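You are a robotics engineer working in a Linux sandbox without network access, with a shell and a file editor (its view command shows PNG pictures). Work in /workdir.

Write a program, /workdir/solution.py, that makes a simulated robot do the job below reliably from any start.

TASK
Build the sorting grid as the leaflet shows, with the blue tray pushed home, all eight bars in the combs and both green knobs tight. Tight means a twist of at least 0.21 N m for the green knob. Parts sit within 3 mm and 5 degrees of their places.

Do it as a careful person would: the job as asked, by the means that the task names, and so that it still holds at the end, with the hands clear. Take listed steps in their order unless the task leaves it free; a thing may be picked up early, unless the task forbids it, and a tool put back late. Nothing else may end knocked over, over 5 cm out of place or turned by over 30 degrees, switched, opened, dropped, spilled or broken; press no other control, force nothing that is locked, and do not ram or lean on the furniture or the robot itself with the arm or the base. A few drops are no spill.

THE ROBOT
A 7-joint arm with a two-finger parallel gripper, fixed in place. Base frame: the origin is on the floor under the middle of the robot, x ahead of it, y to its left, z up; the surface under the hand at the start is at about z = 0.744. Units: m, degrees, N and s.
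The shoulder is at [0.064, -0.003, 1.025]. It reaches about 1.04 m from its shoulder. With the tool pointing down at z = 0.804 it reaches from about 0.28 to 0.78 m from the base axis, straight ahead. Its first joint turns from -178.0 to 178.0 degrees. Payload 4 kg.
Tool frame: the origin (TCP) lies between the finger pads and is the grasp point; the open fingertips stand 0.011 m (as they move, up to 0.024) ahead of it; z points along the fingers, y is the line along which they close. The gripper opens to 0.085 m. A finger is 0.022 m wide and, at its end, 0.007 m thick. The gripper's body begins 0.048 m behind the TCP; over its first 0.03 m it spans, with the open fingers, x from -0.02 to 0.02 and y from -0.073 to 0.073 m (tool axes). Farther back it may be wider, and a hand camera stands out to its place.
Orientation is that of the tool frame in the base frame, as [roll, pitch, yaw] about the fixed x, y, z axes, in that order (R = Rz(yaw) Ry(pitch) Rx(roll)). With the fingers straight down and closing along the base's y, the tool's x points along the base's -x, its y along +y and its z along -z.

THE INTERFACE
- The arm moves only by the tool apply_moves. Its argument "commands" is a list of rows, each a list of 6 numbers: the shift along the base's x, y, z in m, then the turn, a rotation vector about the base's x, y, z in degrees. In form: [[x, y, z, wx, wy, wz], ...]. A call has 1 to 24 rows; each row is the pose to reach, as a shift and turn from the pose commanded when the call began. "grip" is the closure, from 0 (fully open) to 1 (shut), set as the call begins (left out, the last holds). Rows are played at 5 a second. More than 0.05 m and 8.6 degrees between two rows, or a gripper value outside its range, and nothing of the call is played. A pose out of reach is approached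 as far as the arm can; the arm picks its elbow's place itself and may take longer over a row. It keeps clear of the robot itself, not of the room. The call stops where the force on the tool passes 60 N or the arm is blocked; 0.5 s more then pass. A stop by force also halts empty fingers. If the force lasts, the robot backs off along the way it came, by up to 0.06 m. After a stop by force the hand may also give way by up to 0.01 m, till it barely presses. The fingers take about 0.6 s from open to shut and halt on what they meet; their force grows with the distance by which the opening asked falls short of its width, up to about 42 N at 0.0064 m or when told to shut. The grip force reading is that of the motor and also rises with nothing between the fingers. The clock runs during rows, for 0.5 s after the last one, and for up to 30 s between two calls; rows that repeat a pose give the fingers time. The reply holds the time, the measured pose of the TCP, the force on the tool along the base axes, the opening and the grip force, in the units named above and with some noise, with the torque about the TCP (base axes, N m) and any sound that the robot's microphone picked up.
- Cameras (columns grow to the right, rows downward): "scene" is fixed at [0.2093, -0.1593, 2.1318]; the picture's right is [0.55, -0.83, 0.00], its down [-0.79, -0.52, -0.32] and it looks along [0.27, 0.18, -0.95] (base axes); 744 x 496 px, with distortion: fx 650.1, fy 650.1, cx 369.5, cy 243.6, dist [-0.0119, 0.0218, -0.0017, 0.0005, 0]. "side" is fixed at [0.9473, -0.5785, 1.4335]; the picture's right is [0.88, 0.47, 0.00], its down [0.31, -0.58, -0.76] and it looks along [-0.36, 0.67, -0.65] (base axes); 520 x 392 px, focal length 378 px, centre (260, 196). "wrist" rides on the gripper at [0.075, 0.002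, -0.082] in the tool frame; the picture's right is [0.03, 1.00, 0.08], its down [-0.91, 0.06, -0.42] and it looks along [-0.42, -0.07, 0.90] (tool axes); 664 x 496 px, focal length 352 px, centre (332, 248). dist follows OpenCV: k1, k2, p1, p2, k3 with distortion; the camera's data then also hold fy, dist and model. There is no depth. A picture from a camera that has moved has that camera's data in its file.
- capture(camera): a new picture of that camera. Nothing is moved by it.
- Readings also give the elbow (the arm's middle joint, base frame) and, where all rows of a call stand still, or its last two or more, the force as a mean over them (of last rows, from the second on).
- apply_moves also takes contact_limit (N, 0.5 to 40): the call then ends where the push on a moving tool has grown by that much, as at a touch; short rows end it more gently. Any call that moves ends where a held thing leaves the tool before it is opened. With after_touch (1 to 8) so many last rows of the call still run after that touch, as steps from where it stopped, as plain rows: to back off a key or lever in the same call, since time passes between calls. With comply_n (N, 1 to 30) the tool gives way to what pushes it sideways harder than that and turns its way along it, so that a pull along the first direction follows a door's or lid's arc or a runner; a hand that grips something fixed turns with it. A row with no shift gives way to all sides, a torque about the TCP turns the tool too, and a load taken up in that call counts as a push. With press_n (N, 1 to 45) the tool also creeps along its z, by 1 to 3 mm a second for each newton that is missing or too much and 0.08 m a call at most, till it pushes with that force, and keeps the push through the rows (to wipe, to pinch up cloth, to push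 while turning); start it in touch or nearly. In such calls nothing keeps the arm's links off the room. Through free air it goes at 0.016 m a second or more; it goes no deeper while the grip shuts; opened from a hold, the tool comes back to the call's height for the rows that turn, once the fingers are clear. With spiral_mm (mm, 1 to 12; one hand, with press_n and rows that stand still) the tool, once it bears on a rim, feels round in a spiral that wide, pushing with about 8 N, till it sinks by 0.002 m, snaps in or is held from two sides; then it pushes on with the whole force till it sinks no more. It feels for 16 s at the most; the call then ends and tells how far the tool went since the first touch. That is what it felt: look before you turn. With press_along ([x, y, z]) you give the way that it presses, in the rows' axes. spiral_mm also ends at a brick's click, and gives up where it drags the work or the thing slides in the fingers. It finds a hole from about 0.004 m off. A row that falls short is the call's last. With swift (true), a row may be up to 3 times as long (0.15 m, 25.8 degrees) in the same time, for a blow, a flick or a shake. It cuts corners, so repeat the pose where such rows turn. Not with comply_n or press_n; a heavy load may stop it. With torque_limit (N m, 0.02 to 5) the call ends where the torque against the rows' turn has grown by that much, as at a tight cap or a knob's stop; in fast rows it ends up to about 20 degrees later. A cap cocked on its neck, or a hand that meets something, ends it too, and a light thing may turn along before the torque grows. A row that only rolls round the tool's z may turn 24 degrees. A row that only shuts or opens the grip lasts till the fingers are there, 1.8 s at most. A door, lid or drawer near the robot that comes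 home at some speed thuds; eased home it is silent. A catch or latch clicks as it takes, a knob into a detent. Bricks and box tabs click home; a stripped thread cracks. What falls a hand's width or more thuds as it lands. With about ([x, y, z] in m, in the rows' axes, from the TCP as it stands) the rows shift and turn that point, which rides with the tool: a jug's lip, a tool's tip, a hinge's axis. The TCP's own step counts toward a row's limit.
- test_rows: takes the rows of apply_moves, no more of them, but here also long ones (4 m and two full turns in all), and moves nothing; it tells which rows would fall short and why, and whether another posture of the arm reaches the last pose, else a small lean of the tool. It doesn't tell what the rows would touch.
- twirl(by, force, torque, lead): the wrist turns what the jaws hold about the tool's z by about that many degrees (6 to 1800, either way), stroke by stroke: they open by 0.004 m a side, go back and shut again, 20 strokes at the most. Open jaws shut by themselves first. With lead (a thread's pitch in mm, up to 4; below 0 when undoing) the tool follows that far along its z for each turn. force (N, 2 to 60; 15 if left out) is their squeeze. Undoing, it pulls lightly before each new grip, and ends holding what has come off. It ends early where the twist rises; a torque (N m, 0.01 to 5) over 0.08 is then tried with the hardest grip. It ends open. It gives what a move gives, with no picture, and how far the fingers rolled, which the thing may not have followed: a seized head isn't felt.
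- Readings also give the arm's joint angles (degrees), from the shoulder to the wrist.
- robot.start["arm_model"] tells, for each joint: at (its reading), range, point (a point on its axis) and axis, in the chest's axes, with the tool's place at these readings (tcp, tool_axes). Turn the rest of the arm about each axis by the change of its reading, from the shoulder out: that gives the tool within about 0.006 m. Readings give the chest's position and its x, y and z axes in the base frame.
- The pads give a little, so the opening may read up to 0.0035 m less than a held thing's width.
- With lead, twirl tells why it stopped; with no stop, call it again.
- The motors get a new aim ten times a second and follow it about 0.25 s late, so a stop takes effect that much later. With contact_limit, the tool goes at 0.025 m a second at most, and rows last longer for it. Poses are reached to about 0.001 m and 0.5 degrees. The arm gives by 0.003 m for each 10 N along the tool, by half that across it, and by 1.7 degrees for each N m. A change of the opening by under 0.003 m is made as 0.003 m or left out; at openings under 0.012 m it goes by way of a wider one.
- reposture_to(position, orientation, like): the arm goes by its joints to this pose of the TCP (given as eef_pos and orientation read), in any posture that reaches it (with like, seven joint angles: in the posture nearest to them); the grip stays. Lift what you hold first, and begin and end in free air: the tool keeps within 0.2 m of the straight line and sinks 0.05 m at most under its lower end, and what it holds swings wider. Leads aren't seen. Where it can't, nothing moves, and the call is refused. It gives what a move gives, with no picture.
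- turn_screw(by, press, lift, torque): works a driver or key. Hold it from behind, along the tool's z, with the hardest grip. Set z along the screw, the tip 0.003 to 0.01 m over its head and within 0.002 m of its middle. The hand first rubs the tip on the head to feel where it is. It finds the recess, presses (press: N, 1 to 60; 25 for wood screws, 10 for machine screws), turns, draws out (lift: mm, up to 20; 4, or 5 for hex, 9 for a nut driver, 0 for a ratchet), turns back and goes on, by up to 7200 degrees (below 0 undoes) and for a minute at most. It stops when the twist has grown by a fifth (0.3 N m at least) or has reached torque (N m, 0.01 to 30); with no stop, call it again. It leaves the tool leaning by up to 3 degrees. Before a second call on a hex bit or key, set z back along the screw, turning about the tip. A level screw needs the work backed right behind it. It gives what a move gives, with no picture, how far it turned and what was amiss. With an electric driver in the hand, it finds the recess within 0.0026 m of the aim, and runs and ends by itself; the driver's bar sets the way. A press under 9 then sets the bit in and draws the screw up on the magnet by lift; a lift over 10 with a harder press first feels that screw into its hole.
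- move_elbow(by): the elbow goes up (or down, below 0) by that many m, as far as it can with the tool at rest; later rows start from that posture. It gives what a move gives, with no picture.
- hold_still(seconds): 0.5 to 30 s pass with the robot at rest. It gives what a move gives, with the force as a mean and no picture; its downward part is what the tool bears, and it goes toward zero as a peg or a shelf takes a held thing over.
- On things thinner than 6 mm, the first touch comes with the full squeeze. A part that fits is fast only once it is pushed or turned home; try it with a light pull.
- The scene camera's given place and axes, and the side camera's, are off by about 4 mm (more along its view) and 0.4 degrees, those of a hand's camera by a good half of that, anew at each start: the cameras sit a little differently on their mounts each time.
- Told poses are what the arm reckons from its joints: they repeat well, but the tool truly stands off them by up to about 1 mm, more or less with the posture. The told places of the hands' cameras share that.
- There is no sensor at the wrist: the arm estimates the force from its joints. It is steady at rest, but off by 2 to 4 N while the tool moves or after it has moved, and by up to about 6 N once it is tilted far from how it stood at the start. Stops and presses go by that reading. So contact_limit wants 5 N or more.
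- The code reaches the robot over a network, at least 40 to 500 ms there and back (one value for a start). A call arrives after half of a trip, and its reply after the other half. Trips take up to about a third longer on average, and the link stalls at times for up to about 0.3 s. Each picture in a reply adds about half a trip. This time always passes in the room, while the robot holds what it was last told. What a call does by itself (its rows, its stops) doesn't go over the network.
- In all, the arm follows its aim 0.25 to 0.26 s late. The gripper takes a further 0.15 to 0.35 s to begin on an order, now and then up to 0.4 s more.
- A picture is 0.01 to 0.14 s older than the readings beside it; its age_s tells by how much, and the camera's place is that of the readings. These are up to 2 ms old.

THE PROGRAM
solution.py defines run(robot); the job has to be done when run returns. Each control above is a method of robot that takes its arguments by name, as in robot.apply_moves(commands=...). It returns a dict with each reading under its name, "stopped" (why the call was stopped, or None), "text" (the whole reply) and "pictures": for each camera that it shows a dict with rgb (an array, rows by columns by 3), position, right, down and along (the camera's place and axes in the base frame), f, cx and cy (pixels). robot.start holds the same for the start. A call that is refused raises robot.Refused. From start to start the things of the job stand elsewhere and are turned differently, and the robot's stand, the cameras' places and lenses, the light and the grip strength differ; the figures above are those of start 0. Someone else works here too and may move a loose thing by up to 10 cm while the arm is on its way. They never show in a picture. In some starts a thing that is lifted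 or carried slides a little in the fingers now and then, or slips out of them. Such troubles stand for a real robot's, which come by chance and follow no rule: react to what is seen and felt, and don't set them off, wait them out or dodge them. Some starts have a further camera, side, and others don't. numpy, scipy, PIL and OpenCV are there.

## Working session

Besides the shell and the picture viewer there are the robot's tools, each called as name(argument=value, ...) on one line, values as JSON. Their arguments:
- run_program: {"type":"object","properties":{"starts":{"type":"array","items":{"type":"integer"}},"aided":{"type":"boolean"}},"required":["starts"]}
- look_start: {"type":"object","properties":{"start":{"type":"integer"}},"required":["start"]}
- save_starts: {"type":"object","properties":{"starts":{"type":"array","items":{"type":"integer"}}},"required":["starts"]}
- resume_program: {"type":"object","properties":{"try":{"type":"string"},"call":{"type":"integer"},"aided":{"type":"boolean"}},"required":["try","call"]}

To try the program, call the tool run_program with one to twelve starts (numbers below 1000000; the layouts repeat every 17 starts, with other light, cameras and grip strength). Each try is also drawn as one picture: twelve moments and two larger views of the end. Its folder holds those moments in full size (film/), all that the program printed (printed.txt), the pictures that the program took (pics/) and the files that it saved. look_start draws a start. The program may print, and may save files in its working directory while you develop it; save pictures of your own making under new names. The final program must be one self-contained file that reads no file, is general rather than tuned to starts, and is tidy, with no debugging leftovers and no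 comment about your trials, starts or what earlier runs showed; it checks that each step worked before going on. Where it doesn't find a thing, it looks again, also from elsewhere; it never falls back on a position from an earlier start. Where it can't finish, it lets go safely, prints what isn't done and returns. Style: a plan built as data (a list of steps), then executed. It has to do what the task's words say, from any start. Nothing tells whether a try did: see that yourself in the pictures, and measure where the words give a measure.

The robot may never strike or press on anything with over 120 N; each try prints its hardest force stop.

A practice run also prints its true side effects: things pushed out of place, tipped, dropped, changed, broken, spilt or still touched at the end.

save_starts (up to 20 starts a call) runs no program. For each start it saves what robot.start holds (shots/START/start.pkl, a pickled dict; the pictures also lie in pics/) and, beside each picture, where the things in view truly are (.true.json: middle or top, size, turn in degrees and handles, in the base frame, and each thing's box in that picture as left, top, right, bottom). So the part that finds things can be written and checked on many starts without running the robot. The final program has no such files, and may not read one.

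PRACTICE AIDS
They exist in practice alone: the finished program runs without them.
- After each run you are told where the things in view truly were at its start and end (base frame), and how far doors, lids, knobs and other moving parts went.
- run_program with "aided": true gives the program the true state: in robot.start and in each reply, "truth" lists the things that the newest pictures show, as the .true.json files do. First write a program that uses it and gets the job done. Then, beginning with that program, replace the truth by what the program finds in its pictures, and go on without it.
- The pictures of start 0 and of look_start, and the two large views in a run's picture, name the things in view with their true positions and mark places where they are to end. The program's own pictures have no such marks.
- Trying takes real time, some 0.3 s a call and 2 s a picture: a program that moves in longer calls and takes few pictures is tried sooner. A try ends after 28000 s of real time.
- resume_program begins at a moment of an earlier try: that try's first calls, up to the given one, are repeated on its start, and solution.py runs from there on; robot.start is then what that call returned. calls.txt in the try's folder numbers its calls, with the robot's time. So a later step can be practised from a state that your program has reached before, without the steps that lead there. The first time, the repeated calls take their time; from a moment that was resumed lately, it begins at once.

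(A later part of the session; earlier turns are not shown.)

```bash
cd /workdir && cat src/40_arm.py src/50_bench.py
```

```text
# ---------------------------------------------------------------------------- the arm

MAST, MAST_RADIUS = np.array([-0.05, 0.175, 0]), 0.027      # the upright on the robot's own stand


def from_mast(a, b):
    """How far the line from a to b stays from the mast."""
    a, way = level(a), level(b - a)
    return norm(a + way * np.clip((MAST - a) @ way / (way @ way + 1e-12), 0, 1) - MAST) - MAST_RADIUS


def pointing(chain, direction):
    """The turn about z (the lesser of the two) and then about y that points z this way, and the axes after them."""
    local = direction @ chain
    about_z = wrap(2 * bearing(local)) / 2
    about_y = np.degrees(np.arctan2(local @ heading(about_z), local[2]))
    return about_z, about_y, chain @ turn(Z, about_z) @ turn(Y, about_y)


def closure(opening):
    return float(np.clip(1 - opening / FULL_OPENING, 0, 1))


def between(start, end, step=0.04, degrees=7.5):
    """Evenly spaced poses that lead from start to end."""
    distance, angle = start.gap(end)
    count = int(max(distance / step, angle / degrees)) + 1
    return [start.nudged(start.twist_to(end) * (k + 1) / count) for k in range(count)]


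class Arm:
    """Moves the tool and keeps the last readings."""

    def __init__(self, robot):
        self.robot = robot
        model, chest = robot.start["arm_model"], np.array(robot.start["chest position"])
        point = np.array(model["point"]) + chest
        self.shoulder = np.r_[point[0, :2], point[1, 2]]
        self.upper, self.fore = norm(point[3] - point[1]), norm(point[5] - point[3])
        self.hand = norm(model["tcp"] + chest - point[5])
        self.limits = np.array(model["range"], float)
        self.read(robot.start)
        self.aim = self.pose

    def read(self, reply):
        self.pose = Pose(reply["eef_pos"], Rotation.from_euler("xyz", reply["orientation"], degrees=True).as_matrix())
        self.joints = np.array(reply["joint angles"])
        self.opening = reply["grip_width"]
        self.force = np.array(reply.get("mean force", reply["ft_force"]))
        self.stopped, self.text = reply.get("stopped"), reply.get("text", "")

    def call(self, control, aim=None, **arguments):
        """Rows count from the pose last commanded, which the arm meets to the nearest mm: self.aim keeps track of it."""
        try:
            self.read(getattr(self.robot, control)(**arguments))
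        except self.robot.Refused as refusal:
            raise Trouble(f"{control} was refused: {refusal}")
        aim = self.pose if aim is None or self.stopped else aim
        lean = rotation_vector(aim.R @ self.pose.R.T)
        lean *= min(1, np.radians(0.45) / (norm(lean) + 1e-9))
        self.aim = Pose(self.pose.p + np.clip(aim.p - self.pose.p, -0.55 * MM, 0.55 * MM), rotation(lean) @ self.pose.R)

    def posture(self, pose):
        """Joint angles for this pose, with the elbow as high as the mast allows; None if it is out of reach."""
        wrist = pose.p - self.hand * pose.z
        way = wrist - self.shoulder
        bend = (way @ way - self.upper ** 2 - self.fore ** 2) / (2 * self.upper * self.fore)
        if not np.cos(np.radians(self.limits[3, 1] - 1.5)) < bend < 0.95:
            return None
        if min(from_mast(wrist, pose.p) - 0.08, from_mast(wrist, pose @ (0.09, 0, -0.09)) - 0.035) < 0:
            return None
        along = (self.upper ** 2 - self.fore ** 2 + way @ way) / (2 * norm(way))
        up = axes(Z, way)[:, 0] * np.sqrt(self.upper ** 2 - along ** 2)
        for aside in (0, 15, -15, 30, -30, 50, -50):
            elbow = self.shoulder + along * unit(way) + turn(way, aside) @ up
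            if min(from_mast(self.shoulder, elbow), from_mast(elbow, wrist)) < 0.075:
                continue
            swing, raised, chain = pointing(turn(Z, bearing(way)), elbow - self.shoulder)
            swivel, bent, chain = pointing(chain, wrist - elbow)
            roll, nod, chain = pointing(chain, pose.z)
            joints = np.array([wrap(swing + bearing(way)), raised, -swivel, bent, -roll, nod, -bearing(-pose.x @ chain)])
            if ((joints > self.limits[:, 0] + 1) & (joints < self.limits[:, 1] - 1)).all() and abs(joints[6]) < 170:
                return joints
        return None

    def pose_of(self, joints):
        swing, raised, swivel, elbow, roll, nod, spin = joints
        return (Pose(self.shoulder, turn(Z, swing) @ turn(Y, raised) @ turn(Z, -swivel))
                @ Pose(self.upper * Z, turn(Y, elbow) @ turn(Z, -roll))
                @ Pose(self.fore * Z, turn(Y, nod) @ turn(Z, 180 - spin)) @ Pose(self.hand * Z))

    def swing(self, pose):
        """Goes to the pose joint by joint, through free air."""
        joints = self.posture(pose)
        if joints is None:
            raise Trouble("a pose is out of reach")
        self.call("reposture_to", pose, position=pose.p.tolist(), like=joints.tolist(),
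                  orientation=Rotation.from_matrix(pose.R).as_euler("xyz", degrees=True).tolist())

    def follow(self, poses, **options):
        """Plays the poses as rows. Tells whether it got to the last one without a stop."""
        for first in range(0, len(poses), 24):
            part = poses[first:first + 24]
            rows = [[*(pose.p - self.aim.p), *np.degrees(rotation_vector(pose.R @ self.aim.R.T))] for pose in part]
            self.call("apply_moves", part[-1], commands=np.round(rows, 6).tolist(), **options)
            if self.stopped or norm(self.pose.p - part[-1].p) > 0.006:
                return False
        return True

    def straight(self, pose, step=0.03, **options):
        return self.follow(between(self.aim, pose, step), **options)

    def feel(self, pose, step=0.005, limit=6):
        """Goes slowly to the pose, unless it touches something on the way."""
        return self.straight(pose, step, contact_limit=limit)

    def grip(self, opening):
        self.call("apply_moves", self.aim, commands=[[0.0] * 6] * 3, grip=closure(opening))


# ---------------------------------------------------------------------------- what is known of the bench

COUNTS = {"frame": 1, "tray": 1, "strip": 2, "comb": 2, "knob": 2, "bar": 8, "rack": 2}
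PARTS = ("tray", "strip", "comb", "knob", "bar")
BOARD_TOP = 7.8 * MM


def whole_hand(tool, opening):
    return Thing("hand", tool, shape=hand_shape(round(min(opening, FULL_OPENING), 3), True))


class Bench:
    """The things found so far. Fixtures and wood (points on boards and cardboard) are only kept clear of."""

    def __init__(self):
        self.table, self.size, self.white = TABLE_ABOUT, 1.0, None
        self.things, self.fixtures, self.wood = [], [Thing("stand", Pose())], np.zeros((0, 3))
        self.frame = self.outline = None
        self.gone = []

    def of_kind(self, kind):
        return [thing for thing in self.things if thing.kind == kind]

    def loose(self, *kinds):
        return [thing for thing in self.things if thing.kind in kinds and thing not in self.frame.riders]

    def forget(self, thing):
        self.things.remove(thing)
        self.gone.append(thing)

    def search(self, views, centre, half, kinds=COUNTS, least=0.0, height=0.0):
        """Looks in these pictures for the things that are missing, at this height over the table."""
        area, floor = TopView(centre, half), self.table + height
        for kind in kinds:
            known, found = self.of_kind(kind), []
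            if len(known) == COUNTS[kind]:
                continue
            count = COUNTS[kind] if kind == "rack" else 2 * COUNTS[kind] + 2
            for rough in sightings(kind, views, area, floor, self.size, self.white, count, self.things):
                shown = best_views(rough, views, 5)
                if shown and not any(same_place(thing, rough) for thing in known):
                    thing = best_fit(rough, ways_to_lie(rough, shown, floor), shown, self.things, self.table)
                    doubts = sum(other.kind == kind and same_place(thing, other) for other in self.gone)
                    thing.trust = trust(thing, shown, self.things, self.white) - 0.5 * doubts
                    found.append(thing)
            found = sorted((thing for thing in found if thing.trust > least), key=lambda thing: -thing.trust)
            self.things += [thing for thing in distinct(known + found) if thing not in known][:COUNTS[kind] - len(known)]

    def measure(self, thing, views, least=0.0):
        """Fits a loose thing anew, or forgets it if it is not there."""
        poses = [thing.pose + lift * MM * Z for lift in ((0, 7, -7) if thing.kind in ("bar", "knob") else (0,))]
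        thing.pose = best_fit(thing, poses, views, self.things, self.table).pose
        thing.trust = trust(thing, views, self.things, self.white)
        if thing.trust < least:
            self.forget(thing)
        return thing.trust >= least

    def map_wood(self, views, centre, half):
        area, top = TopView(centre, half), self.table + BOARD_TOP
        wooden = likeness("wood", area.colours(views, top, self.white, [self.frame]), self.white) > 0.6
        cells = np.argwhere(ndimage.binary_opening(wooden, iterations=2))[:, ::-1]
        elsewhere = np.abs(self.wood - centre)[:, :2].max(1) > half - 0.01
        self.wood = np.vstack([self.wood[elsewhere], area.place(cells[(cells % 2 == 0).all(1)]) + top * Z])

    def calibrate(self, views):
        """Finds how the camera truly sits, the size of the parts and the height of the table."""
        steady = copy.copy(views[-1])
        steady.rgb, steady.sway = sum(view.rgb for view in views) / len(views), np.zeros(6)
        pads = Thing("pads", steady.tool, shape=pads_shape(steady.opening))
        fit(self.things, views, self.things, blurs=(8, 5, 3, 2, 1.5, 1, 1), resize=True, calibrate=True, fixed=[(pads, steady)])
        self.frame.pose = upright(self.frame.pose.p, bearing(self.frame.pose.x))
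        fit([self.frame], best_views(self.frame, views, 6), self.things, STANDING)
        self.table, self.size = self.frame.pose.p[2], self.frame.size

    def map_leaflets(self, views):
        points = landmarks(views)
        away = norm(level(points - self.frame.pose.p))
        self.fixtures += leaning_sheets(points[(np.abs(points[:, 2] - self.table - 0.17) < 0.135) & (away > 0.12) & (away < 0.45)], self.table)

    def map_table(self, views):
        self.map_wood(views, self.frame.pose.p, 0.6)
        self.outline = cv2.convexHull(np.vstack([thing.corners() for thing in self.things])[:, :2].astype(np.float32))

    def on_table(self, thing):
        return all(cv2.pointPolygonTest(self.outline, (x, y), True) > 0.005 for x, y, _ in thing.corners().tolist())

    def obstacles(self, centre, reach, but=(), wood=True):
        """Points on all that stands near the centre."""
        points = [thing.skin() for thing in self.things + self.fixtures if thing not in but]
        points = np.vstack(points + [self.wood] * wood)
        return points[norm(level(points - centre)) < reach]

    def lying_on(self, thing):
        """The loose parts that would be lifted with this one."""
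        lifted = [thing.at(thing.pose + lift * MM * Z) for lift in (6, 14, 24)]
        return [other for other in self.loose(*PARTS) if other is not thing and min(up.gap(other.skin()) for up in lifted) < -1.5 * MM]
```

```bash
cd /workdir && cat src/55_scout.py src/60_grasp.py
```

```text
# ---------------------------------------------------------------------------- moving about and looking

CLEAR_HEIGHT = 0.115        # over the table: above the finished grid
# The survey's pictures: distance from the shoulder, the tool's lean, and bearings from that of the frame.
SURVEY = ((0.70, 30, (0, 18, 36, 54)), (0.52, 20, (45, 15)), (0.33, 10, (60, 30, 0, -30, -60)),
          (0.52, 20, (-15, -45)), (0.70, 30, (-54, -36, -18)))


class Scout:
    """Takes the hand through free air and keeps the bench up to date with the hand camera."""

    def __init__(self, robot):
        self.robot, self.arm, self.bench = robot, Arm(robot), Bench()
        self.mount = Mount(2.5 * MM, 0.25)
        self.eye = self.arm.pose.inverse() @ View(self.capture("wrist"), self.mount).told      # a mean over all pictures
        self.pictures_taken = 0
        self.held = self.hold = None        # the thing in the hand, and its pose in the tool's frame
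        self.frame_views = None

    def capture(self, camera):
        return self.robot.capture(camera=camera)["pictures"][camera]

    def picture(self):
        picture = self.capture("wrist")
        told = View(picture, self.mount).told
        self.pictures_taken += 1
        self.eye = self.eye.nudged(self.eye.twist_to(self.arm.pose.inverse() @ told) / self.pictures_taken)
        view = View(picture, self.mount, told @ self.eye.inverse(), self.arm.opening)
        if self.held:
            self.held.move(view.tool @ self.hold)
        return view

    def outwards(self, point):
        return unit(level(point - self.arm.shoulder))

    def load(self, tool):
        """The hand at this pose, with what it holds."""
        return [whole_hand(tool, self.arm.opening)] + ([self.held.at(tool @ self.hold)] if self.held else [])

    def lowest(self, tool):
        return min(thing.corners()[:, 2].min() for thing in self.load(tool))

    def raised(self, tool, height):
        """The pose, lifted till all of the load is this high over the table, and kept in reach."""
        tool += max(0, self.bench.table + height - self.lowest(tool)) * Z
        shifted = (tool + shift * self.outwards(tool.p) for shift in (0, -0.015, 0.015, -0.03, 0.03, -0.06, 0.06))
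        return next((pose for pose in shifted if self.arm.posture(pose) is not None), tool)

    def route(self, goal, height):
        """Up, across as the joints would go, and down."""
        arm, floor = self.arm, self.bench.table + height
        start, end = self.raised(arm.aim, height), self.raised(goal, height)
        first, last = arm.posture(start), arm.posture(end)
        if last is None:
            raise Trouble("a pose is out of reach")
        first = arm.joints if first is None else first
        across = [arm.pose_of(joints) for joints in np.linspace(first, last, int(np.abs(last - first).max() / 21) + 2)[1:-1]]
        stops = [arm.aim, start, *(pose + max(0, floor - self.lowest(pose)) * Z for pose in across), end, goal]
        return [pose for a, b in zip(stops, stops[1:]) for pose in between(a, b) + [b] * (b in (start, end, goal))]

    def travel(self, goal):
        """Goes to a pose by a way that leads over everything."""
        arm = self.arm
        tall = np.vstack([thing.skin()[::3] for thing in self.bench.fixtures])
        for height in CLEAR_HEIGHT + np.array([0, 0.05, 0.1, 0.17]):
            route = self.route(goal, height)
            aloft = [pose for pose in route if self.lowest(pose) > self.bench.table + height - MM]
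            if all(thing.gap(tall, 0.02) > 0.015 for pose in aloft for thing in self.load(pose)):
                break
        end = self.raised(goal, height)
        split = max(i for i, pose in enumerate(route) if norm(pose.p - end.p) < 1e-6) + 1
        arrived = arm.follow(route[:split])
        self.check_hold()
        if not arrived and "held thing" in (arm.stopped or ""):
            return self.travel(goal)
        if not arrived and norm(arm.force) > 30:
            raise Trouble("the hand met something on its way")
        if not arrived or np.abs(arm.posture(end) - arm.joints)[[0, 2, 6]].max() > 25:
            self.regain_posture(end, needed=not arrived)
        if norm(goal.p - end.p) > MM and not arm.follow(between(arm.aim, goal, 0.03) + [goal]):
            self.check_hold()
            raise Trouble("the hand did not get to its place")
        self.check_hold()

    def regain_posture(self, pose, needed):
        try:
            self.arm.swing(pose)
        except Trouble:
            if needed:
                raise

    def check_hold(self):
        if self.held and self.arm.opening < 5 * MM:
            thing, self.held = self.held, None
            thing.move(self.arm.pose @ self.hold)
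            if thing is not self.bench.frame:
                self.bench.forget(thing)
            raise Trouble(f"the {thing.kind} slipped out of the fingers")

    def pictures_from(self, poses):
        views = []
        for pose in filter(None, poses):
            try:
                self.travel(pose)
                views.append(self.picture())
            except Trouble as trouble:
                print(f"Skipping a picture: {trouble}")
        if not views:
            raise Trouble("there is no place to look from")
        return views

    def viewpoint(self, target, aside, distance, yaw):
        """A pose from which the camera sees the target, slanting from this side as far as the arm allows."""
        out = self.outwards(target)
        points = self.bench.obstacles(target, 0.45, [self.held], wood=False)
        for pull, facing, more in itertools.product((0, 0.3, -0.3, 0.6, -0.6, 1.0), (yaw, bearing(out), yaw + 180), (0, 0.07)):
            way = unit(Z + aside + 0.2 * heading(facing) - pull * out)
            tool = axes(heading(facing), -way) @ turn(Y, 15)
            pose = Pose(target + way * (distance + more) - tool @ self.eye.p, tool)
            if self.arm.posture(pose) is not None and all(thing.gap(points, 0.03) > 0.02 for thing in self.load(pose)):
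                return pose
        return None

    def look_at(self, target, across, distance, yaw=None):
        """Two pictures of the target, one from each side."""
        yaw = bearing(self.arm.pose.x) if yaw is None else yaw
        poses = filter(None, (self.viewpoint(target, side * unit(level(across)), distance, yaw) for side in (-0.42, 0.42)))
        return self.pictures_from(sorted(poses, key=lambda pose: norm(pose.p - self.arm.pose.p)))

    def sweep(self, towards):
        """Pictures of the whole bench."""
        poses = []
        for distance, lean, bearings in SURVEY:
            for out in (heading(bearing(self.outwards(towards)) + angle) for angle in bearings):
                tool = axes(out, np.tan(np.radians(lean)) * out - Z)
                poses.append(Pose(level(self.arm.shoulder) + distance * out + (self.bench.table + 0.46) * Z - tool @ self.eye.p, tool))
        return self.pictures_from(pose for pose in poses if self.arm.posture(pose) is not None)

    def survey(self):
        """Finds the frame, calibrates the camera on the large parts, and then finds the rest."""
        bench = self.bench = Bench()
        scene = View(self.capture("scene"), Mount(4 * MM, 0.4))
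        centre = scene.pose.p + scene.pose.z * (bench.table - scene.pose.p[2]) / scene.pose.z[2]
        for rough in sightings("frame", [scene], TopView(centre, 0.36), bench.table, 1.0, table_white([scene]), 1):
            centre = rough.pose.p
        self.arm.straight(self.raised(self.arm.aim, 0.34), grip=0.0)
        views = self.sweep(centre)
        bench.white = table_white(views)
        bench.frame = find_frame(views, TopView(centre, 0.5), bench.white)
        bench.things, bench.table, bench.size = [bench.frame], bench.frame.pose.p[2], bench.frame.size
        centre, ahead = bench.frame.point(0, 0, 40), bearing(self.outwards(centre))
        close = self.pictures_from(self.viewpoint(centre, 0 * Z, 0.28, ahead + yaw) for yaw in (-135, -45, 45, 135))
        fit([bench.frame], close, (), STANDING)
        bench.search(views, centre, 0.6, ("tray", "strip", "comb"), least=-1.5)
        bench.calibrate(views + close)
        for thing in bench.loose(*PARTS):
            bench.measure(thing, best_views(thing, views, 5))
        bench.search(views, centre, 0.64)
        bench.map_table(views)
        out = self.outwards(centre)
        behind = (self.viewpoint(centre + 0.2 * out + 0.06 * Z, side * np.cross(Z, out) - 0.9 * out, 0.48, ahead) for side in (0.4, 0, -0.4))
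        bench.map_leaflets(self.pictures_from(behind))
        self.frame_views = bench.frame.pose, close
        return bench.frame.match > 0.55

    def find(self, kind):
        """The loose things of a kind. If none is known: a look where one was last, on the frame, then everywhere."""
        bench = self.bench
        for last in [thing for thing in bench.gone if thing.kind == kind][:-3:-1]:
            if not bench.loose(kind):
                spot = level(last.pose.p) + bench.table * Z
                bench.search(self.look_at(spot, np.cross(Z, self.outwards(spot)), 0.4), spot, 0.3)
        if not bench.loose(kind):
            views = self.look_at_frame()
            for height in (10, 40, 58):
                bench.search(views, bench.frame.pose.p, 0.18, [kind], height=height * MM)
        if not bench.loose(kind):
            views = self.sweep(bench.frame.pose.p)
            bench.search(views, bench.frame.pose.p, 0.64)
            if not bench.loose(kind):
                bench.search(views, bench.frame.pose.p, 0.64, [kind], least=-3)
        if not bench.loose(kind):
            raise Trouble(f"no loose {kind} is to be seen")
        return bench.loose(kind)

    def inspect(self, thing):
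        """Measures a loose thing and its neighbours from close by. Tells whether it is there."""
        bench, centre = self.bench, thing.middle()
        along = self.outwards(centre) if thing.kind == "knob" else thing.pose.y if thing.kind == "tray" else thing.pose.x
        yaw = bearing(along if along @ self.outwards(centre) > 0 or thing.kind == "tray" else -along)
        views = self.look_at(centre, np.cross(Z, along), 0.26, yaw)
        for other in [thing] + [other for other in bench.loose(*PARTS, "rack") if other is not thing]:
            if other is thing or all(view.sees(other.corners()).all() for view in views) and norm(other.middle() - centre) < 0.13:
                bench.measure(other, views, 0.5 if other is thing else -1)
        bench.search(views, centre, 0.24, least=1)
        bench.map_wood(views, centre, 0.09)
        return thing in bench.things

    def look_at_frame(self):
        """Measures the frame anew, wherever it has got to, and returns the pictures."""
        bench, frame = self.bench, self.bench.frame
        for distance in (0.25, 0.42, 0.25):
            views = self.look_at(frame.point(0, 0, 55), frame.pose.y, distance)
            frame.move(upright(level(frame.pose.p) + bench.table * Z, bearing(frame.pose.x)))
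            guess = frame.pose
            fit([frame], views, bench.things, STANDING, (6, 3, 1.5, 1))
            if frame.match < 0.5:
                frame.move(recognise(*self.frame_views, views, guess.p, bench.white))
                fit([frame], views, bench.things, STANDING, (8, 5, 3, 1.5, 1))
            if frame.match < 0.5:
                frame.move(guess)
            elif distance < 0.3 and norm(frame.pose.p - guess.p) < 0.04:
                self.frame_views = frame.pose, views
                return views
        raise Trouble("the frame is not to be seen")


# ---------------------------------------------------------------------------- choosing a grasp

# Where the pads take each kind of thing (mm): middle, the axis that runs across the pads, the width between them,
# how far under the middle the fingertips may reach, and the shifts along the axis that are allowed.
Grip = collections.namedtuple("Grip", "middles axis width depths shifts")
GRIPS = {
    "frame": Grip([(78.6, 0, 32), (-78.6, 0, 32)], Y, 36.3, (16, 6), (0,)),
    "tray": Grip([(0, -92, 22)], Y, 15.5, (12, 3), (0,)),
    "comb": Grip([(0, 7.6, 10)], X, 37, (8, 1), (0, 17, -17, 34, -34, 50, -50)),
    "strip": Grip([(0, 7.5, 6)], X, 37, (4, 2), (0, 17, -17, 34, -34, 50, -50)),
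    "knob": Grip([(0, 0, 15)], X, 30.5, (6, 2), (0,)),
    "bar": Grip([(0, 0, 0)], X, 11.7, (4.3, 3.3, 2.4), (0, 10, -10, 20, -20, 32, -32, 45, -45, 60, -60)),
}
# direct: the thing can go to its place as it is held. swivel: closing only turns it, for a better grasp.
Grasp = collections.namedtuple("Grasp", "tool hold opening width direct swivel cost")


def signed(*sizes):
    return (0, *(sign * size for size in sizes for sign in (1, -1)))


def pinch(pitch, depth, width):
    """The tool's pose in a frame with x along the thing and z down, whose origin is the middle of the pads' touch."""
    slope, low = np.tan(np.radians(abs(pitch))) + 1e-9, -np.sign(pitch)
    middle = (min(depth / slope, 22 * MM * np.hypot(1, slope) - depth * slope) - depth * slope) / 2
    return Pose((low * middle, 0, depth), turn(Y, pitch)) @ Pose((-low * 11 * MM, 0, -tip_ahead(width)))


def grasp_options(kind):
    """Rows of cost, middle, shift, yaw, pitch, roll and skew, the plainest first."""
    grip = GRIPS[kind]
    yaws = range(0, 360, 20) if kind == "knob" else (0, 180)
    rolls = signed(4, 8, 15) if kind in ("bar", "comb", "strip", "tray") else (0,)
    skews = signed(20, 35, 48) if kind == "bar" else (0,)
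    options = itertools.product(grip.middles, grip.shifts, yaws, signed(7, 14, 21, 28, 35, 42), rolls, skews)
    return sorted((abs(shift) / 10 + abs(pitch) / 7 + abs(roll) / 3 + (skew and 9 + abs(skew) / 10), middle, shift, yaw, pitch, roll, skew)
                  for middle, shift, yaw, pitch, roll, skew in options)


class Planner:
    """Finds grasps that the arm reaches and that touch nothing else, at the thing and where it is to go."""

    def __init__(self, arm, bench):
        self.arm, self.bench = arm, bench

    def course_for(self, thing, hold, courses):
        """Of these lists of poses for a held thing, the one that suits the arm best; None if it can follow none."""
        opening, found = GRIPS[thing.kind].width * MM * thing.size, []
        points = self.bench.obstacles(courses[0][-1].p, 0.3, [thing], wood=False)
        for course in courses:
            tools = [pose @ hold.inverse() for pose in course]
            postures = [self.arm.posture(tool) for tool in tools]
            if any(joints is None for joints in postures) or thing.kind == "knob" and hold.z[2] > -0.998:
                continue
            spins = np.array(postures)[:, 6]
            if np.abs(np.diff(spins)).max() < 120 and all(whole_hand(tool, opening).gap(points) > -MM for tool in tools):
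                found.append((np.abs(spins).max() + np.ptp(spins), course))
        return min(found, key=lambda pair: pair[0], default=(0, None))[1]

    def grasp(self, thing, courses, avoid=()):
        """The best grasp. avoid lists tool poses that have failed."""
        grip, scale, best = GRIPS[thing.kind], MM * thing.size, None
        if thing.kind == "bar":
            thing.pose = Pose(thing.pose.p, axes(thing.pose.x, Z - thing.pose.x * thing.pose.x[2]))
        points, width = self.bench.obstacles(thing.middle(), 0.3, [thing]), grip.width * scale
        if thing.kind == "strip":
            points = points[(np.abs((points - thing.middle()) @ thing.pose.R)[:, :2] > np.array([74, 21]) * scale).any(1)]
        direct = {}
        for plain, middle, shift, yaw, pitch, roll, skew in grasp_options(thing.kind):
            if best and plain >= best.cost:
                break
            touch = Pose((middle + shift * grip.axis) * scale, turn(Z, yaw) @ axes(grip.axis, -Z))
            lined_up = thing.pose @ touch @ Pose(R=turn(Z, skew) @ turn(X, roll))
            for rank, depth in enumerate(grip.depths):
                pads = pinch(pitch, depth * scale, width)
                tool, hold = lined_up @ pads, (touch @ pads).inverse()
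                joints = self.arm.posture(tool)
                if joints is None or self.arm.posture(tool + 0.04 * Z) is None:
                    break
                cost = plain + 1.5 * rank + abs(joints[6]) / 180 + 4 * sum(tool.gap(other)[0] < 0.012 and tool.gap(other)[1] < 25 for other in avoid)
                if skew:
                    cost += sum(6 * ramp(thing.at(thing.pose @ touch @ upright(-2 * MM * Z, skew * share) @ touch.inverse()).gap(points), MM, -2 * MM)
                                for share in (0.5, 1))
                across = (width + 22 * MM * abs(heading(skew)[1])) / heading(skew)[0]
                if best and cost >= best.cost:
                    continue
                squeeze, opening = min((self.squeeze(tool, across + spare, width, points) + extra, across + spare)
                                       for spare, extra in ((14 * MM, 0), (7 * MM, 0.8)))
                cost += squeeze
                if cost < (best.cost if best else 99):
                    key = middle, shift, yaw, pitch
                    if key not in direct:
                        direct[key] = not courses or self.course_for(thing, hold, courses) is not None
                    cost += 0 if direct[key] or skew else 99 if thing.kind == "frame" else 9
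                    if cost < (best.cost if best else 99):
                        best = Grasp(tool, hold, opening, width, direct[key], bool(skew), cost)
        return best

    def squeeze(self, tool, opening, width, points):
        """The cost of how close the open hand comes to other things."""
        if min(whole_hand(tool, w).corners()[:, 2].min() for w in (opening, width)) < self.bench.table + 0.6 * MM:
            return 99
        gap = whole_hand(tool + 1.5 * MM * Z, opening).gap(points, 3 * MM) / MM
        high = whole_hand(tool, opening).gap(points[points[:, 2] > tool.p[2] + 0.015], 10 * MM) / MM
        return 99 if gap < -2.5 or high < 0 else (3 - gap) ** 2 * 0.6 + (10 - high) * 0.4
```

```bash
cd /workdir && cat src/70_hands.py src/80_job.py
```

```text
# ---------------------------------------------------------------------------- picking and placing

def lane_of(frame):
    """The space that the tray needs in front of the frame."""
    return Thing("lane", frame.pose, frame.size)


class Handler(Scout):
    """Picks things up, measures them in the hand and puts them down."""

    def __init__(self, robot):
        super().__init__(robot)
        self.failed = []

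    @property
    def planner(self):
        return Planner(self.arm, self.bench)

    def fetch(self, kind, courses, only=None):
        """Takes a loose thing of this kind so that it can follow one of the courses, and returns that course."""
        bench, passed_over = self.bench, []
        for _ in range(10):
            if only and only not in bench.things:
                raise Trouble(f"the {kind} is no longer there")
            thing = only or min(self.find(kind), key=lambda thing: (passed_over.count(thing), len(bench.lying_on(thing)),
                                                                    thing.trust < 1, norm(thing.pose.p - bench.frame.pose.p)))
            if not self.inspect(thing):
                continue
            on_top = bench.lying_on(thing)
            grasp = None if on_top else self.planner.grasp(thing, courses, self.failed)
            if grasp is None:
                if only or thing in passed_over or len(bench.loose(kind)) == 1:
                    self.make_room(thing, on_top)
                passed_over.append(thing)
            elif self.pick(thing, grasp):
                if not courses:
                    return None
                course = self.planner.course_for(thing, self.hold, courses)
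                if course:
                    return course
                self.set_aside()
        raise Trouble(f"no {kind} could be picked up")

    def make_room(self, thing, on_top):
        """Moves away a part that keeps the hand from this one."""
        beside = [other for other in self.bench.loose(*PARTS) if other is not thing and thing.gap(other.skin(), 0.03) < 0.02]
        for other in on_top + beside:
            if not self.bench.lying_on(other) and self.planner.grasp(other, None, self.failed):
                self.fetch(other.kind, None, other)
                return self.set_aside()
        raise Trouble(f"the hand can't get at the {thing.kind}")

    def pick(self, thing, grasp):
        """Tells whether the thing is now held and lifted."""
        arm, tool = self.arm, grasp.tool
        back = unit(Z - tool.y * tool.y[2])
        if abs(arm.opening - grasp.opening) > 1.5 * MM:
            arm.grip(grasp.opening)
        self.travel(tool + 0.04 * back)
        seen = thing.at(thing.pose)
        view = self.picture()
        others = [other for other in self.bench.things if other is not thing]
        fit([seen], [view], others, spread((2, 2, 0.3), (0.01, 0.01, 2)), (8, 4, 2, 1.5))
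        if seen.match < 0.3 or norm(seen.pose.p - thing.pose.p) > 4 * MM:
            self.failed.append(tool)
            return False
        tool += seen.pose @ thing.pose.local(tool.p) - tool.p
        arm.feel(tool + 0.014 * back)
        if not arm.stopped:
            arm.feel(tool, 2 * MM)
        if arm.pose.p[2] > tool.p[2] + 2 * MM:
            return self.give_up_grasp(tool, back)
        if arm.stopped:
            arm.straight(arm.aim + 1.5 * MM * back)
        arm.grip(0)
        if grasp.swivel or abs(arm.opening - grasp.width) > 3.5 * MM:
            thing.pose = tool @ grasp.hold if grasp.swivel else thing.pose
            arm.grip(max(arm.opening, grasp.width) + 8 * MM)
            return self.give_up_grasp(tool, back)
        self.held, self.hold = thing, grasp.hold
        self.rise(0.012, 3 * MM)
        self.rise(0.038, 0.012)
        self.gauge(self.picture())
        return True

    def give_up_grasp(self, tool, back):
        self.failed.append(tool)
        self.arm.straight(self.arm.aim + 0.04 * back, 0.015)
        return False

    def rise(self, height, step):
        self.arm.straight(self.arm.aim + height * Z, step)
        self.check_hold()

    def gauge(self, view):
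        """Measures how the held thing sits between the pads."""
        thing, pads = self.held, view.tool @ Pose(0.018 * Z)
        freedom = spread((3, 0.3, 1.5), (0.3, 4, 0.3)) if thing.kind in ("bar", "knob") else spread((3, 1, 3), (0.7, 4, 0.7))
        slips = [(0, 0, 0), (5, 0, 0), (-5, 0, 0), (0, 4, 0), (0, 0, 6), (0, 0, -6), (10, 0, 0), (-10, 0, 0), (0, 0, 13), (0, 0, -13)]
        tried = []
        for x, z, pitch in slips:
            slipped = pads @ Pose((x * MM, 0, z * MM), turn(Y, pitch))
            tried.append(Thing(thing.kind, slipped @ pads.inverse() @ thing.pose, thing.size, HELD_BAR if thing.kind == "bar" else None))
            fit(tried[-1:], [view], (), freedom, (7, 4, 2.5, 1.5), pivot=slipped)
        best = max(tried, key=lambda trial: trial.match + 0.04 * (trial is tried[0]))
        thing.move(best.pose)
        thing.match, self.hold = best.match, view.tool.inverse() @ best.pose

    def bring(self, pose, about=(0, 0, 0), step=0.005, turning=True):
        """Feels its way till the held thing is at the pose. Without turning, only its point about (mm) gets there."""
        arm, about = self.arm, np.array(about) * MM * self.held.size
        tool = pose @ self.hold.inverse()
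        if not turning:
            tool = Pose(arm.pose.p + pose @ about - arm.pose @ self.hold @ about, arm.aim.R)
        arrived = arm.feel(tool, step)
        self.check_hold()
        return arrived or "held thing" in (arm.stopped or "") and arm.feel(tool, step)

    def let_go(self, spare=0.012):
        """Opens a little and draws the hand back."""
        arm = self.arm
        self.held.move(arm.pose @ self.hold)
        self.held = None
        arm.grip(arm.opening + spare)
        arm.straight(arm.aim + 0.03 * unit(Z - arm.pose.y * arm.pose.y[2]), 0.01)

    def set_down(self, pose):
        """Lowers the held thing from over the pose till it stands, and lets go."""
        if self.bring(pose + 0.008 * Z):
            self.bring(pose + -0.002 * Z, step=1.5 * MM, turning=False)
        self.let_go(0.008)

    def set_aside(self):
        """Puts the held part on a free spot of the table, where it is easy to pick up."""
        bench, thing = self.bench, self.held
        points = np.vstack([bench.obstacles(bench.frame.pose.p, 1, [thing]), lane_of(bench.frame).skin()[:0 if thing.kind == "tray" else None]])
        tree, floor = cKDTree(level(points)), bench.table - thing.boxes()[:, 2].min()
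        spots = bench.frame.pose @ np.array([(x, y, 0) for x, y in itertools.product(np.arange(-0.46, 0.47, 0.02), repeat=2)])
        options = []
        for spot, room in zip(spots, tree.query(level(spots))[0]):
            reach = norm(level(spot - self.arm.shoulder))
            for yaw in range(0, 360, 30) if room > 0.015 and 0.28 < reach < 0.68 else ():
                parked = thing.at(upright(level(spot) + floor * Z, bearing(bench.frame.pose.x) + yaw))
                around = tree.query(level(parked.skin()[::7]), distance_upper_bound=0.03)[0].min()
                if around > 0.006 and bench.on_table(parked):
                    options.append((norm(spot - thing.pose.p) - 20 * min(around, 0.025) + abs(reach - 0.48), parked.pose))
        for _, pose in sorted(options, key=lambda option: option[0]):
            tool = pose @ self.hold.inverse()
            if self.arm.posture(tool) is not None and whole_hand(tool, self.arm.opening + 0.012).gap(points) > 3 * MM:
                self.travel(tool + 0.04 * Z)
                return self.set_down(pose)
        raise Trouble(f"there is no free spot for the {thing.kind}")


# ---------------------------------------------------------------------------- the steps of the job

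TRAY_HOME = -3.4            # mm along the frame's y
BAR_SEAT = 12.0             # mm over a comb's underside
THREAD_LEAD, TIGHT = 1.25, 0.32


class Job(Handler):
    """Each step tells whether it is done, by what it has seen or felt afterwards."""

    def __init__(self, robot):
        super().__init__(robot)
        self.built = {}

    def in_frame(self, x, y, z, yaw=0):
        frame = self.bench.frame
        return frame.pose @ upright(np.array([x, y, z]) * MM * frame.size, yaw)

    def seat(self, kind, place):
        """Where a part belongs. The place is a side (1 or -1), or a bar's slot (0 to 7)."""
        if kind == "tray":
            return self.in_frame(0, TRAY_HOME, FLOOR_TOP)
        if kind == "bar":
            right, left = (self.built["comb", side].point(side * (place - 3.5) * PITCH, 18, BAR_SEAT) for side in (1, -1))
            return upright((right + left) / 2, bearing(right - left))
        return self.in_frame(place * PIN_ROW, 0, {"comb": BLOCK_TOP, "strip": RAIL_TOP, "knob": RAIL_TOP + 9.5}[kind], 90 * place)

    def sits(self, part, place):
        seat = self.seat(part.kind, place)
        if part.kind == "bar":
            return norm(part.pose.p - seat.p) < 3.2 * MM and abs(part.pose.x @ seat.x) > np.cos(np.radians(1.6))
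        distance, angle = seat.gap(part.pose)
        return distance < 2.4 * MM and (angle < 2.5 or part.kind == "knob")

    def review(self, part, places):
        """Looks at a part that was just put in. If it sits at one of the places, it is built in."""
        bench = self.bench
        views = self.look_at_frame()
        if not bench.measure(part, views, -2.5):
            for height in (10, 40, 58):
                bench.search(views, bench.frame.pose.p, 0.18, [part.kind], height=height * MM)
        for thing, place in itertools.product(bench.loose(part.kind), places):
            if (part.kind, place) not in self.built and self.sits(thing, place):
                self.built[part.kind, place] = thing
                bench.frame.riders.append(thing)

    def sight(self):
        """Measures the held part and the frame in one picture, so that the camera's own errors cancel.

        Tells whether the frame is where it was. The tray is held too far from the frame for that.
        """
        frame, view = self.bench.frame, self.picture()
        self.gauge(view)
        if self.held.kind == "tray":
            return True
        before = frame.pose
        fit([frame], [view], self.bench.things, spread((3, 3, 0.1), (0.01, 0.01, 1)), (6, 3, 1.5, 1))
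        if frame.match < 0.45:
            frame.move(before)
        return frame.match >= 0.45

    def approach(self, goal, heights):
        """Brings the held part down over a pose given in the frame's axes, through these heights, looking on the way."""
        frame = self.bench.frame
        for _ in range(3):
            self.travel(self.raised(frame.pose @ goal @ self.hold.inverse(), CLEAR_HEIGHT))
            if self.sight():
                break
            self.look_at_frame()
        for height in heights:
            if not self.bring(frame.pose @ goal + height * Z):
                raise Trouble(f"the {self.held.kind} met something on its way")
            self.sight()
        if (frame.pose @ goal).gap(self.held.pose)[1] > 0.6:
            self.bring(frame.pose @ goal + heights[-1] * Z)

    def blockers(self, *spaces):
        return [part for part in self.bench.loose(*PARTS) if part.kind != "tray" and any(space.gap(part.skin()) < MM for space in spaces)]

    def frame_goal(self):
        """A pose for the frame, near where it stands, in which the tray can be slid in."""
        bench, frame = self.bench, self.bench.frame
        fixed = bench.obstacles(frame.pose.p, 0.4, [frame, *bench.loose(*PARTS)], wood=False)
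        around = bench.obstacles(frame.pose.p, 0.2, [frame])
        around = around[around[:, 2] > bench.table + 4 * MM]

        def cost(pose):
            moved = frame.at(pose)
            studs = [Pose(moved.point(side * PIN_ROW, 0, 110), axes(pose.y, -Z)) for side in (1, -1)]
            if angle_between(pose.y, self.outwards(pose.p)) > 60 or lane_of(moved).gap(fixed) < 0 \
                    or any(self.arm.posture(tool) is None for tool in studs):
                return 99
            return 2 * len(self.blockers(lane_of(moved))) + 30 * ramp(norm(level(moved.point(0, -260, 0) - self.arm.shoulder)), 0.18, 0.12)

        if cost(frame.pose) < 10:
            return frame.pose
        square = bearing(frame.pose.x) + 90 * round(wrap(bearing(self.outwards(frame.pose.p)) - bearing(frame.pose.y)) / 90)
        options = []
        for x, y, yaw in itertools.product(signed(0.012, 0.024, 0.04), signed(0.012, 0.024, 0.04, 0.07), signed(7, 14, 24)):
            pose = upright(frame.pose.p, square) @ upright((x, y, 0), yaw)
            gap = frame.at(pose).gap(around, 0.015)
            if gap > 0:
                options.append((cost(pose) + 400 * (0.015 - gap) + 1500 * (x * x + y * y) + abs(yaw) / 20, pose))
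        price, pose = min(options, key=lambda option: option[0], default=(99, None))
        if price >= 99:
            raise Trouble("there is no room to turn the frame")
        return pose

    def turn_frame(self, goal):
        """Lifts the frame just over its neighbours, turns it clear of the leaflet and sets it down."""
        bench, frame, lift = self.bench, self.bench.frame, 0.05 * Z
        tall = bench.obstacles(goal.p, 0.3, [frame], wood=False)
        tall = tall[np.abs(tall[:, 2] - bench.table - 0.095) < 0.05]
        middles = (goal.p - shift * goal.y + lift for shift in np.arange(0, 0.1, 0.005))
        middle = max(middles, key=lambda middle: norm(level(tall - middle)).min(initial=0.14 * frame.size))
        yaw, angle = bearing(frame.pose.x), (bearing(goal.x) - bearing(frame.pose.x)) % 360
        courses = [[frame.pose + lift, *(upright(middle, yaw + share * way) for share in np.linspace(0, 1, 25)), goal + lift, goal]
                   for way in (angle, angle - 360)]
        grasp = self.planner.grasp(frame, courses, self.failed)
        if grasp is None or not self.pick(frame, grasp):
            raise Trouble("the frame could not be picked up")
        stops = [self.arm.aim] + [pose @ grasp.hold.inverse() for pose in self.planner.course_for(frame, grasp.hold, courses)[:-1]]
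        arrived = self.arm.follow([pose for a, b in zip(stops, stops[1:]) for pose in between(a, b, 0.015, 8)])
        self.check_hold()
        if not arrived:
            raise Trouble("the frame met something while it was turned")
        self.set_down(goal)

    def clear_lane(self):
        """Sees to it that the frame's opening faces the robot, with nothing in front of it."""
        bench = self.bench
        for _ in range(6):
            goal = self.frame_goal()
            in_way = self.blockers(lane_of(bench.frame)) if goal is bench.frame.pose else bench.lying_on(bench.frame)
            if in_way:
                self.fetch(in_way[0].kind, None, in_way[0])
                self.set_aside()
            elif goal is bench.frame.pose:
                return True
            else:
                self.turn_frame(goal)
                self.look_at_frame()
        return False

    def slide_tray(self):
        """Slides the tray in as far as the hand can hold on to it."""
        bench, frame = self.bench, self.bench.frame

        def is_in(tray):
            return norm(tray.pose.p - self.seat("tray", 0).p) < 0.05 and angle_between(tray.pose.y, frame.pose.y) < 4

        if not any(map(is_in, bench.loose("tray"))) and self.clear_lane():
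            outside = self.in_frame(0, -170, 9.5)
            self.fetch("tray", [[outside + 0.03 * Z, outside, self.in_frame(0, -26, 9.5)]])
            tray, nose = self.held, (0, TRAY_DEEP, 0)
            self.approach(frame.pose.inverse() @ outside, (0.03, 0.004))
            for y in (-170, -163, -150, -125, -80, -26):
                if not self.bring(self.in_frame(0, y, 9.5), nose, 2.5 * MM if y < -130 else 5 * MM, turning=False):
                    self.arm.straight(self.arm.aim + -3 * MM * frame.pose.y)
                    break
            self.let_go()
            bench.measure(tray, self.look_at_frame(), -2.5)
        return any(map(is_in, bench.loose("tray")))

    def push_tray(self):
        """Pushes the handle with the shut fingers till the tray meets the back wall."""
        arm, frame, tray = self.arm, self.bench.frame, self.find("tray")[0]

        def behind(y):
            return Pose(frame.point(0, y - HANDLE_END, 16) - 11 * MM * frame.pose.y + tip_ahead(0) * Z, axes(frame.pose.y, -Z))

        out = frame.pose.local(tray.pose.p)[1] / MM / frame.size
        arm.grip(3 * MM)
        self.travel(behind(out - 10) + 0.035 * Z)
        if arm.feel(behind(out - 10)) and arm.feel(behind(TRAY_HOME - 4), 2 * MM, 9):
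            arm.feel(behind(TRAY_HOME + 1.2), MM, 7)
        arm.straight(arm.aim + -0.01 * frame.pose.y)
        arm.straight(arm.aim + 0.06 * Z)
        arm.grip(0.05)
        tray.pose = self.seat("tray", 0)
        self.review(tray, [0])
        return ("tray", 0) in self.built

    def lay_on_pins(self, kind, side):
        """Lowers a comb or a strip over the stud and the pins of one side."""
        arm, frame, seat = self.arm, self.bench.frame, self.seat(kind, side)
        over = frame.point(0, 0, STUD_TOP + 4)[2] - seat.p[2]
        goal = frame.pose.inverse() @ seat
        self.fetch(kind, [[seat + over * Z, seat]])
        part = self.held
        self.approach(goal, (over + 0.002,))
        seat = frame.pose @ goal
        self.bring(seat + over * Z, turning=False)
        self.bring(seat + -1.5 * MM * Z, step=2 * MM, turning=False)
        for _ in range(2):
            if (arm.pose @ self.hold).p[2] > seat.p[2] + 1.5 * MM:
                arm.call("apply_moves", commands=[[0.0] * 6] * 3, press_n=9, spiral_mm=2.5, press_along=[0, 0, -1])
                self.check_hold()
        self.let_go()
        part.pose = seat
        self.review(part, [side])
        return (kind, side) in self.built

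    def lay_bar(self, slot):
        """The fingers don't fit between the bars, so a bar is let go with its underside just inside the slots."""
        if ("bar", slot) not in self.built:
            frame = self.bench.frame
            release = self.seat("bar", slot) + 9.5 * MM * frame.size * Z
            before = frame.pose
            course = self.fetch("bar", [[pose + 0.03 * Z, pose] for pose in (release, release @ upright(0 * Z, 180))])
            bar, goal = self.held, before.inverse() @ course[-1]
            self.approach(goal, (0.012,))
            self.bring(frame.pose @ goal + 0.006 * Z, turning=False)
            self.bring(frame.pose @ goal, step=1.5 * MM, turning=False)
            self.let_go(6 * MM)
            bar.pose = self.seat("bar", slot)
            self.review(bar, range(8))
        return ("bar", slot) in self.built

    def screw_knob(self, side):
        arm, frame, seat = self.arm, self.bench.frame, self.seat("knob", side)
        over, before = frame.point(0, 0, STUD_TOP + 4)[2] - seat.p[2], frame.pose
        course = self.fetch("knob", [[pose + over * Z, pose] for pose in (seat @ upright(0 * Z, yaw) for yaw in range(0, 360, 30))])
        knob, goal = self.held, before.inverse() @ course[-1]
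        self.approach(goal, (over + 0.002,))
        seat = frame.pose @ goal
        self.bring(seat + over * Z, turning=False)
        self.bring(seat, step=1.5 * MM, turning=False)
        for _ in range(3):
            arm.call("twirl", by=1080, force=15, torque=TIGHT, lead=THREAD_LEAD)
            if arm.stopped:
                break
        self.let_go()
        knob.pose = seat
        self.review(knob, [side])
        return ("knob", side) in self.built

    def recover(self):
        """Frees the hand after a step has failed, and looks where the frame is now."""
        if self.held is not None and self.held is self.bench.frame:
            pose = self.arm.pose @ self.hold
            self.set_down(upright(level(pose.p) + self.bench.table * Z, bearing(pose.x)))
        elif self.held:
            self.set_aside()
        if self.frame_views:
            self.look_at_frame()

    def withdraw(self):
        self.travel(self.raised(self.arm.aim, 0.22))
        return True


Step = collections.namedtuple("Step", "name action arguments")
SIDES = {"right": 1, "left": -1}
TRIES = 4


def make_plan():
    return [
        Step("find the parts", Job.survey, ()),
        Step("slide the tray into the frame", Job.slide_tray, ()),
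        Step("push the tray home", Job.push_tray, ()),
        *(Step(f"put on the {name} comb", Job.lay_on_pins, ("comb", side)) for name, side in SIDES.items()),
        *(Step(f"lay in bar {8 - slot}", Job.lay_bar, (slot,)) for slot in range(7, -1, -1)),
        *(Step(f"put on the {name} clamp strip", Job.lay_on_pins, ("strip", side)) for name, side in SIDES.items()),
        *(Step(f"tighten the {name} knob", Job.screw_knob, (side,)) for name, side in SIDES.items()),
        Step("take the hand away", Job.withdraw, ()),
    ]


def attempt(action, *arguments):
    try:
        return action(*arguments)
    except Trouble as trouble:
        print(f"Trouble: {trouble}")
        return False


def carry_out(job, step):
    for _ in range(TRIES):
        if attempt(step.action, job, *step.arguments):
            return True
        attempt(job.recover)
    return False


def run(robot):
    job, plan = Job(robot), make_plan()
    for number, step in enumerate(plan):
        if not carry_out(job, step):
            attempt(job.withdraw)
            print("Not done: " + "; ".join(step.name for step in plan[number:]))
            return
    print("The sorting grid is built.")
```

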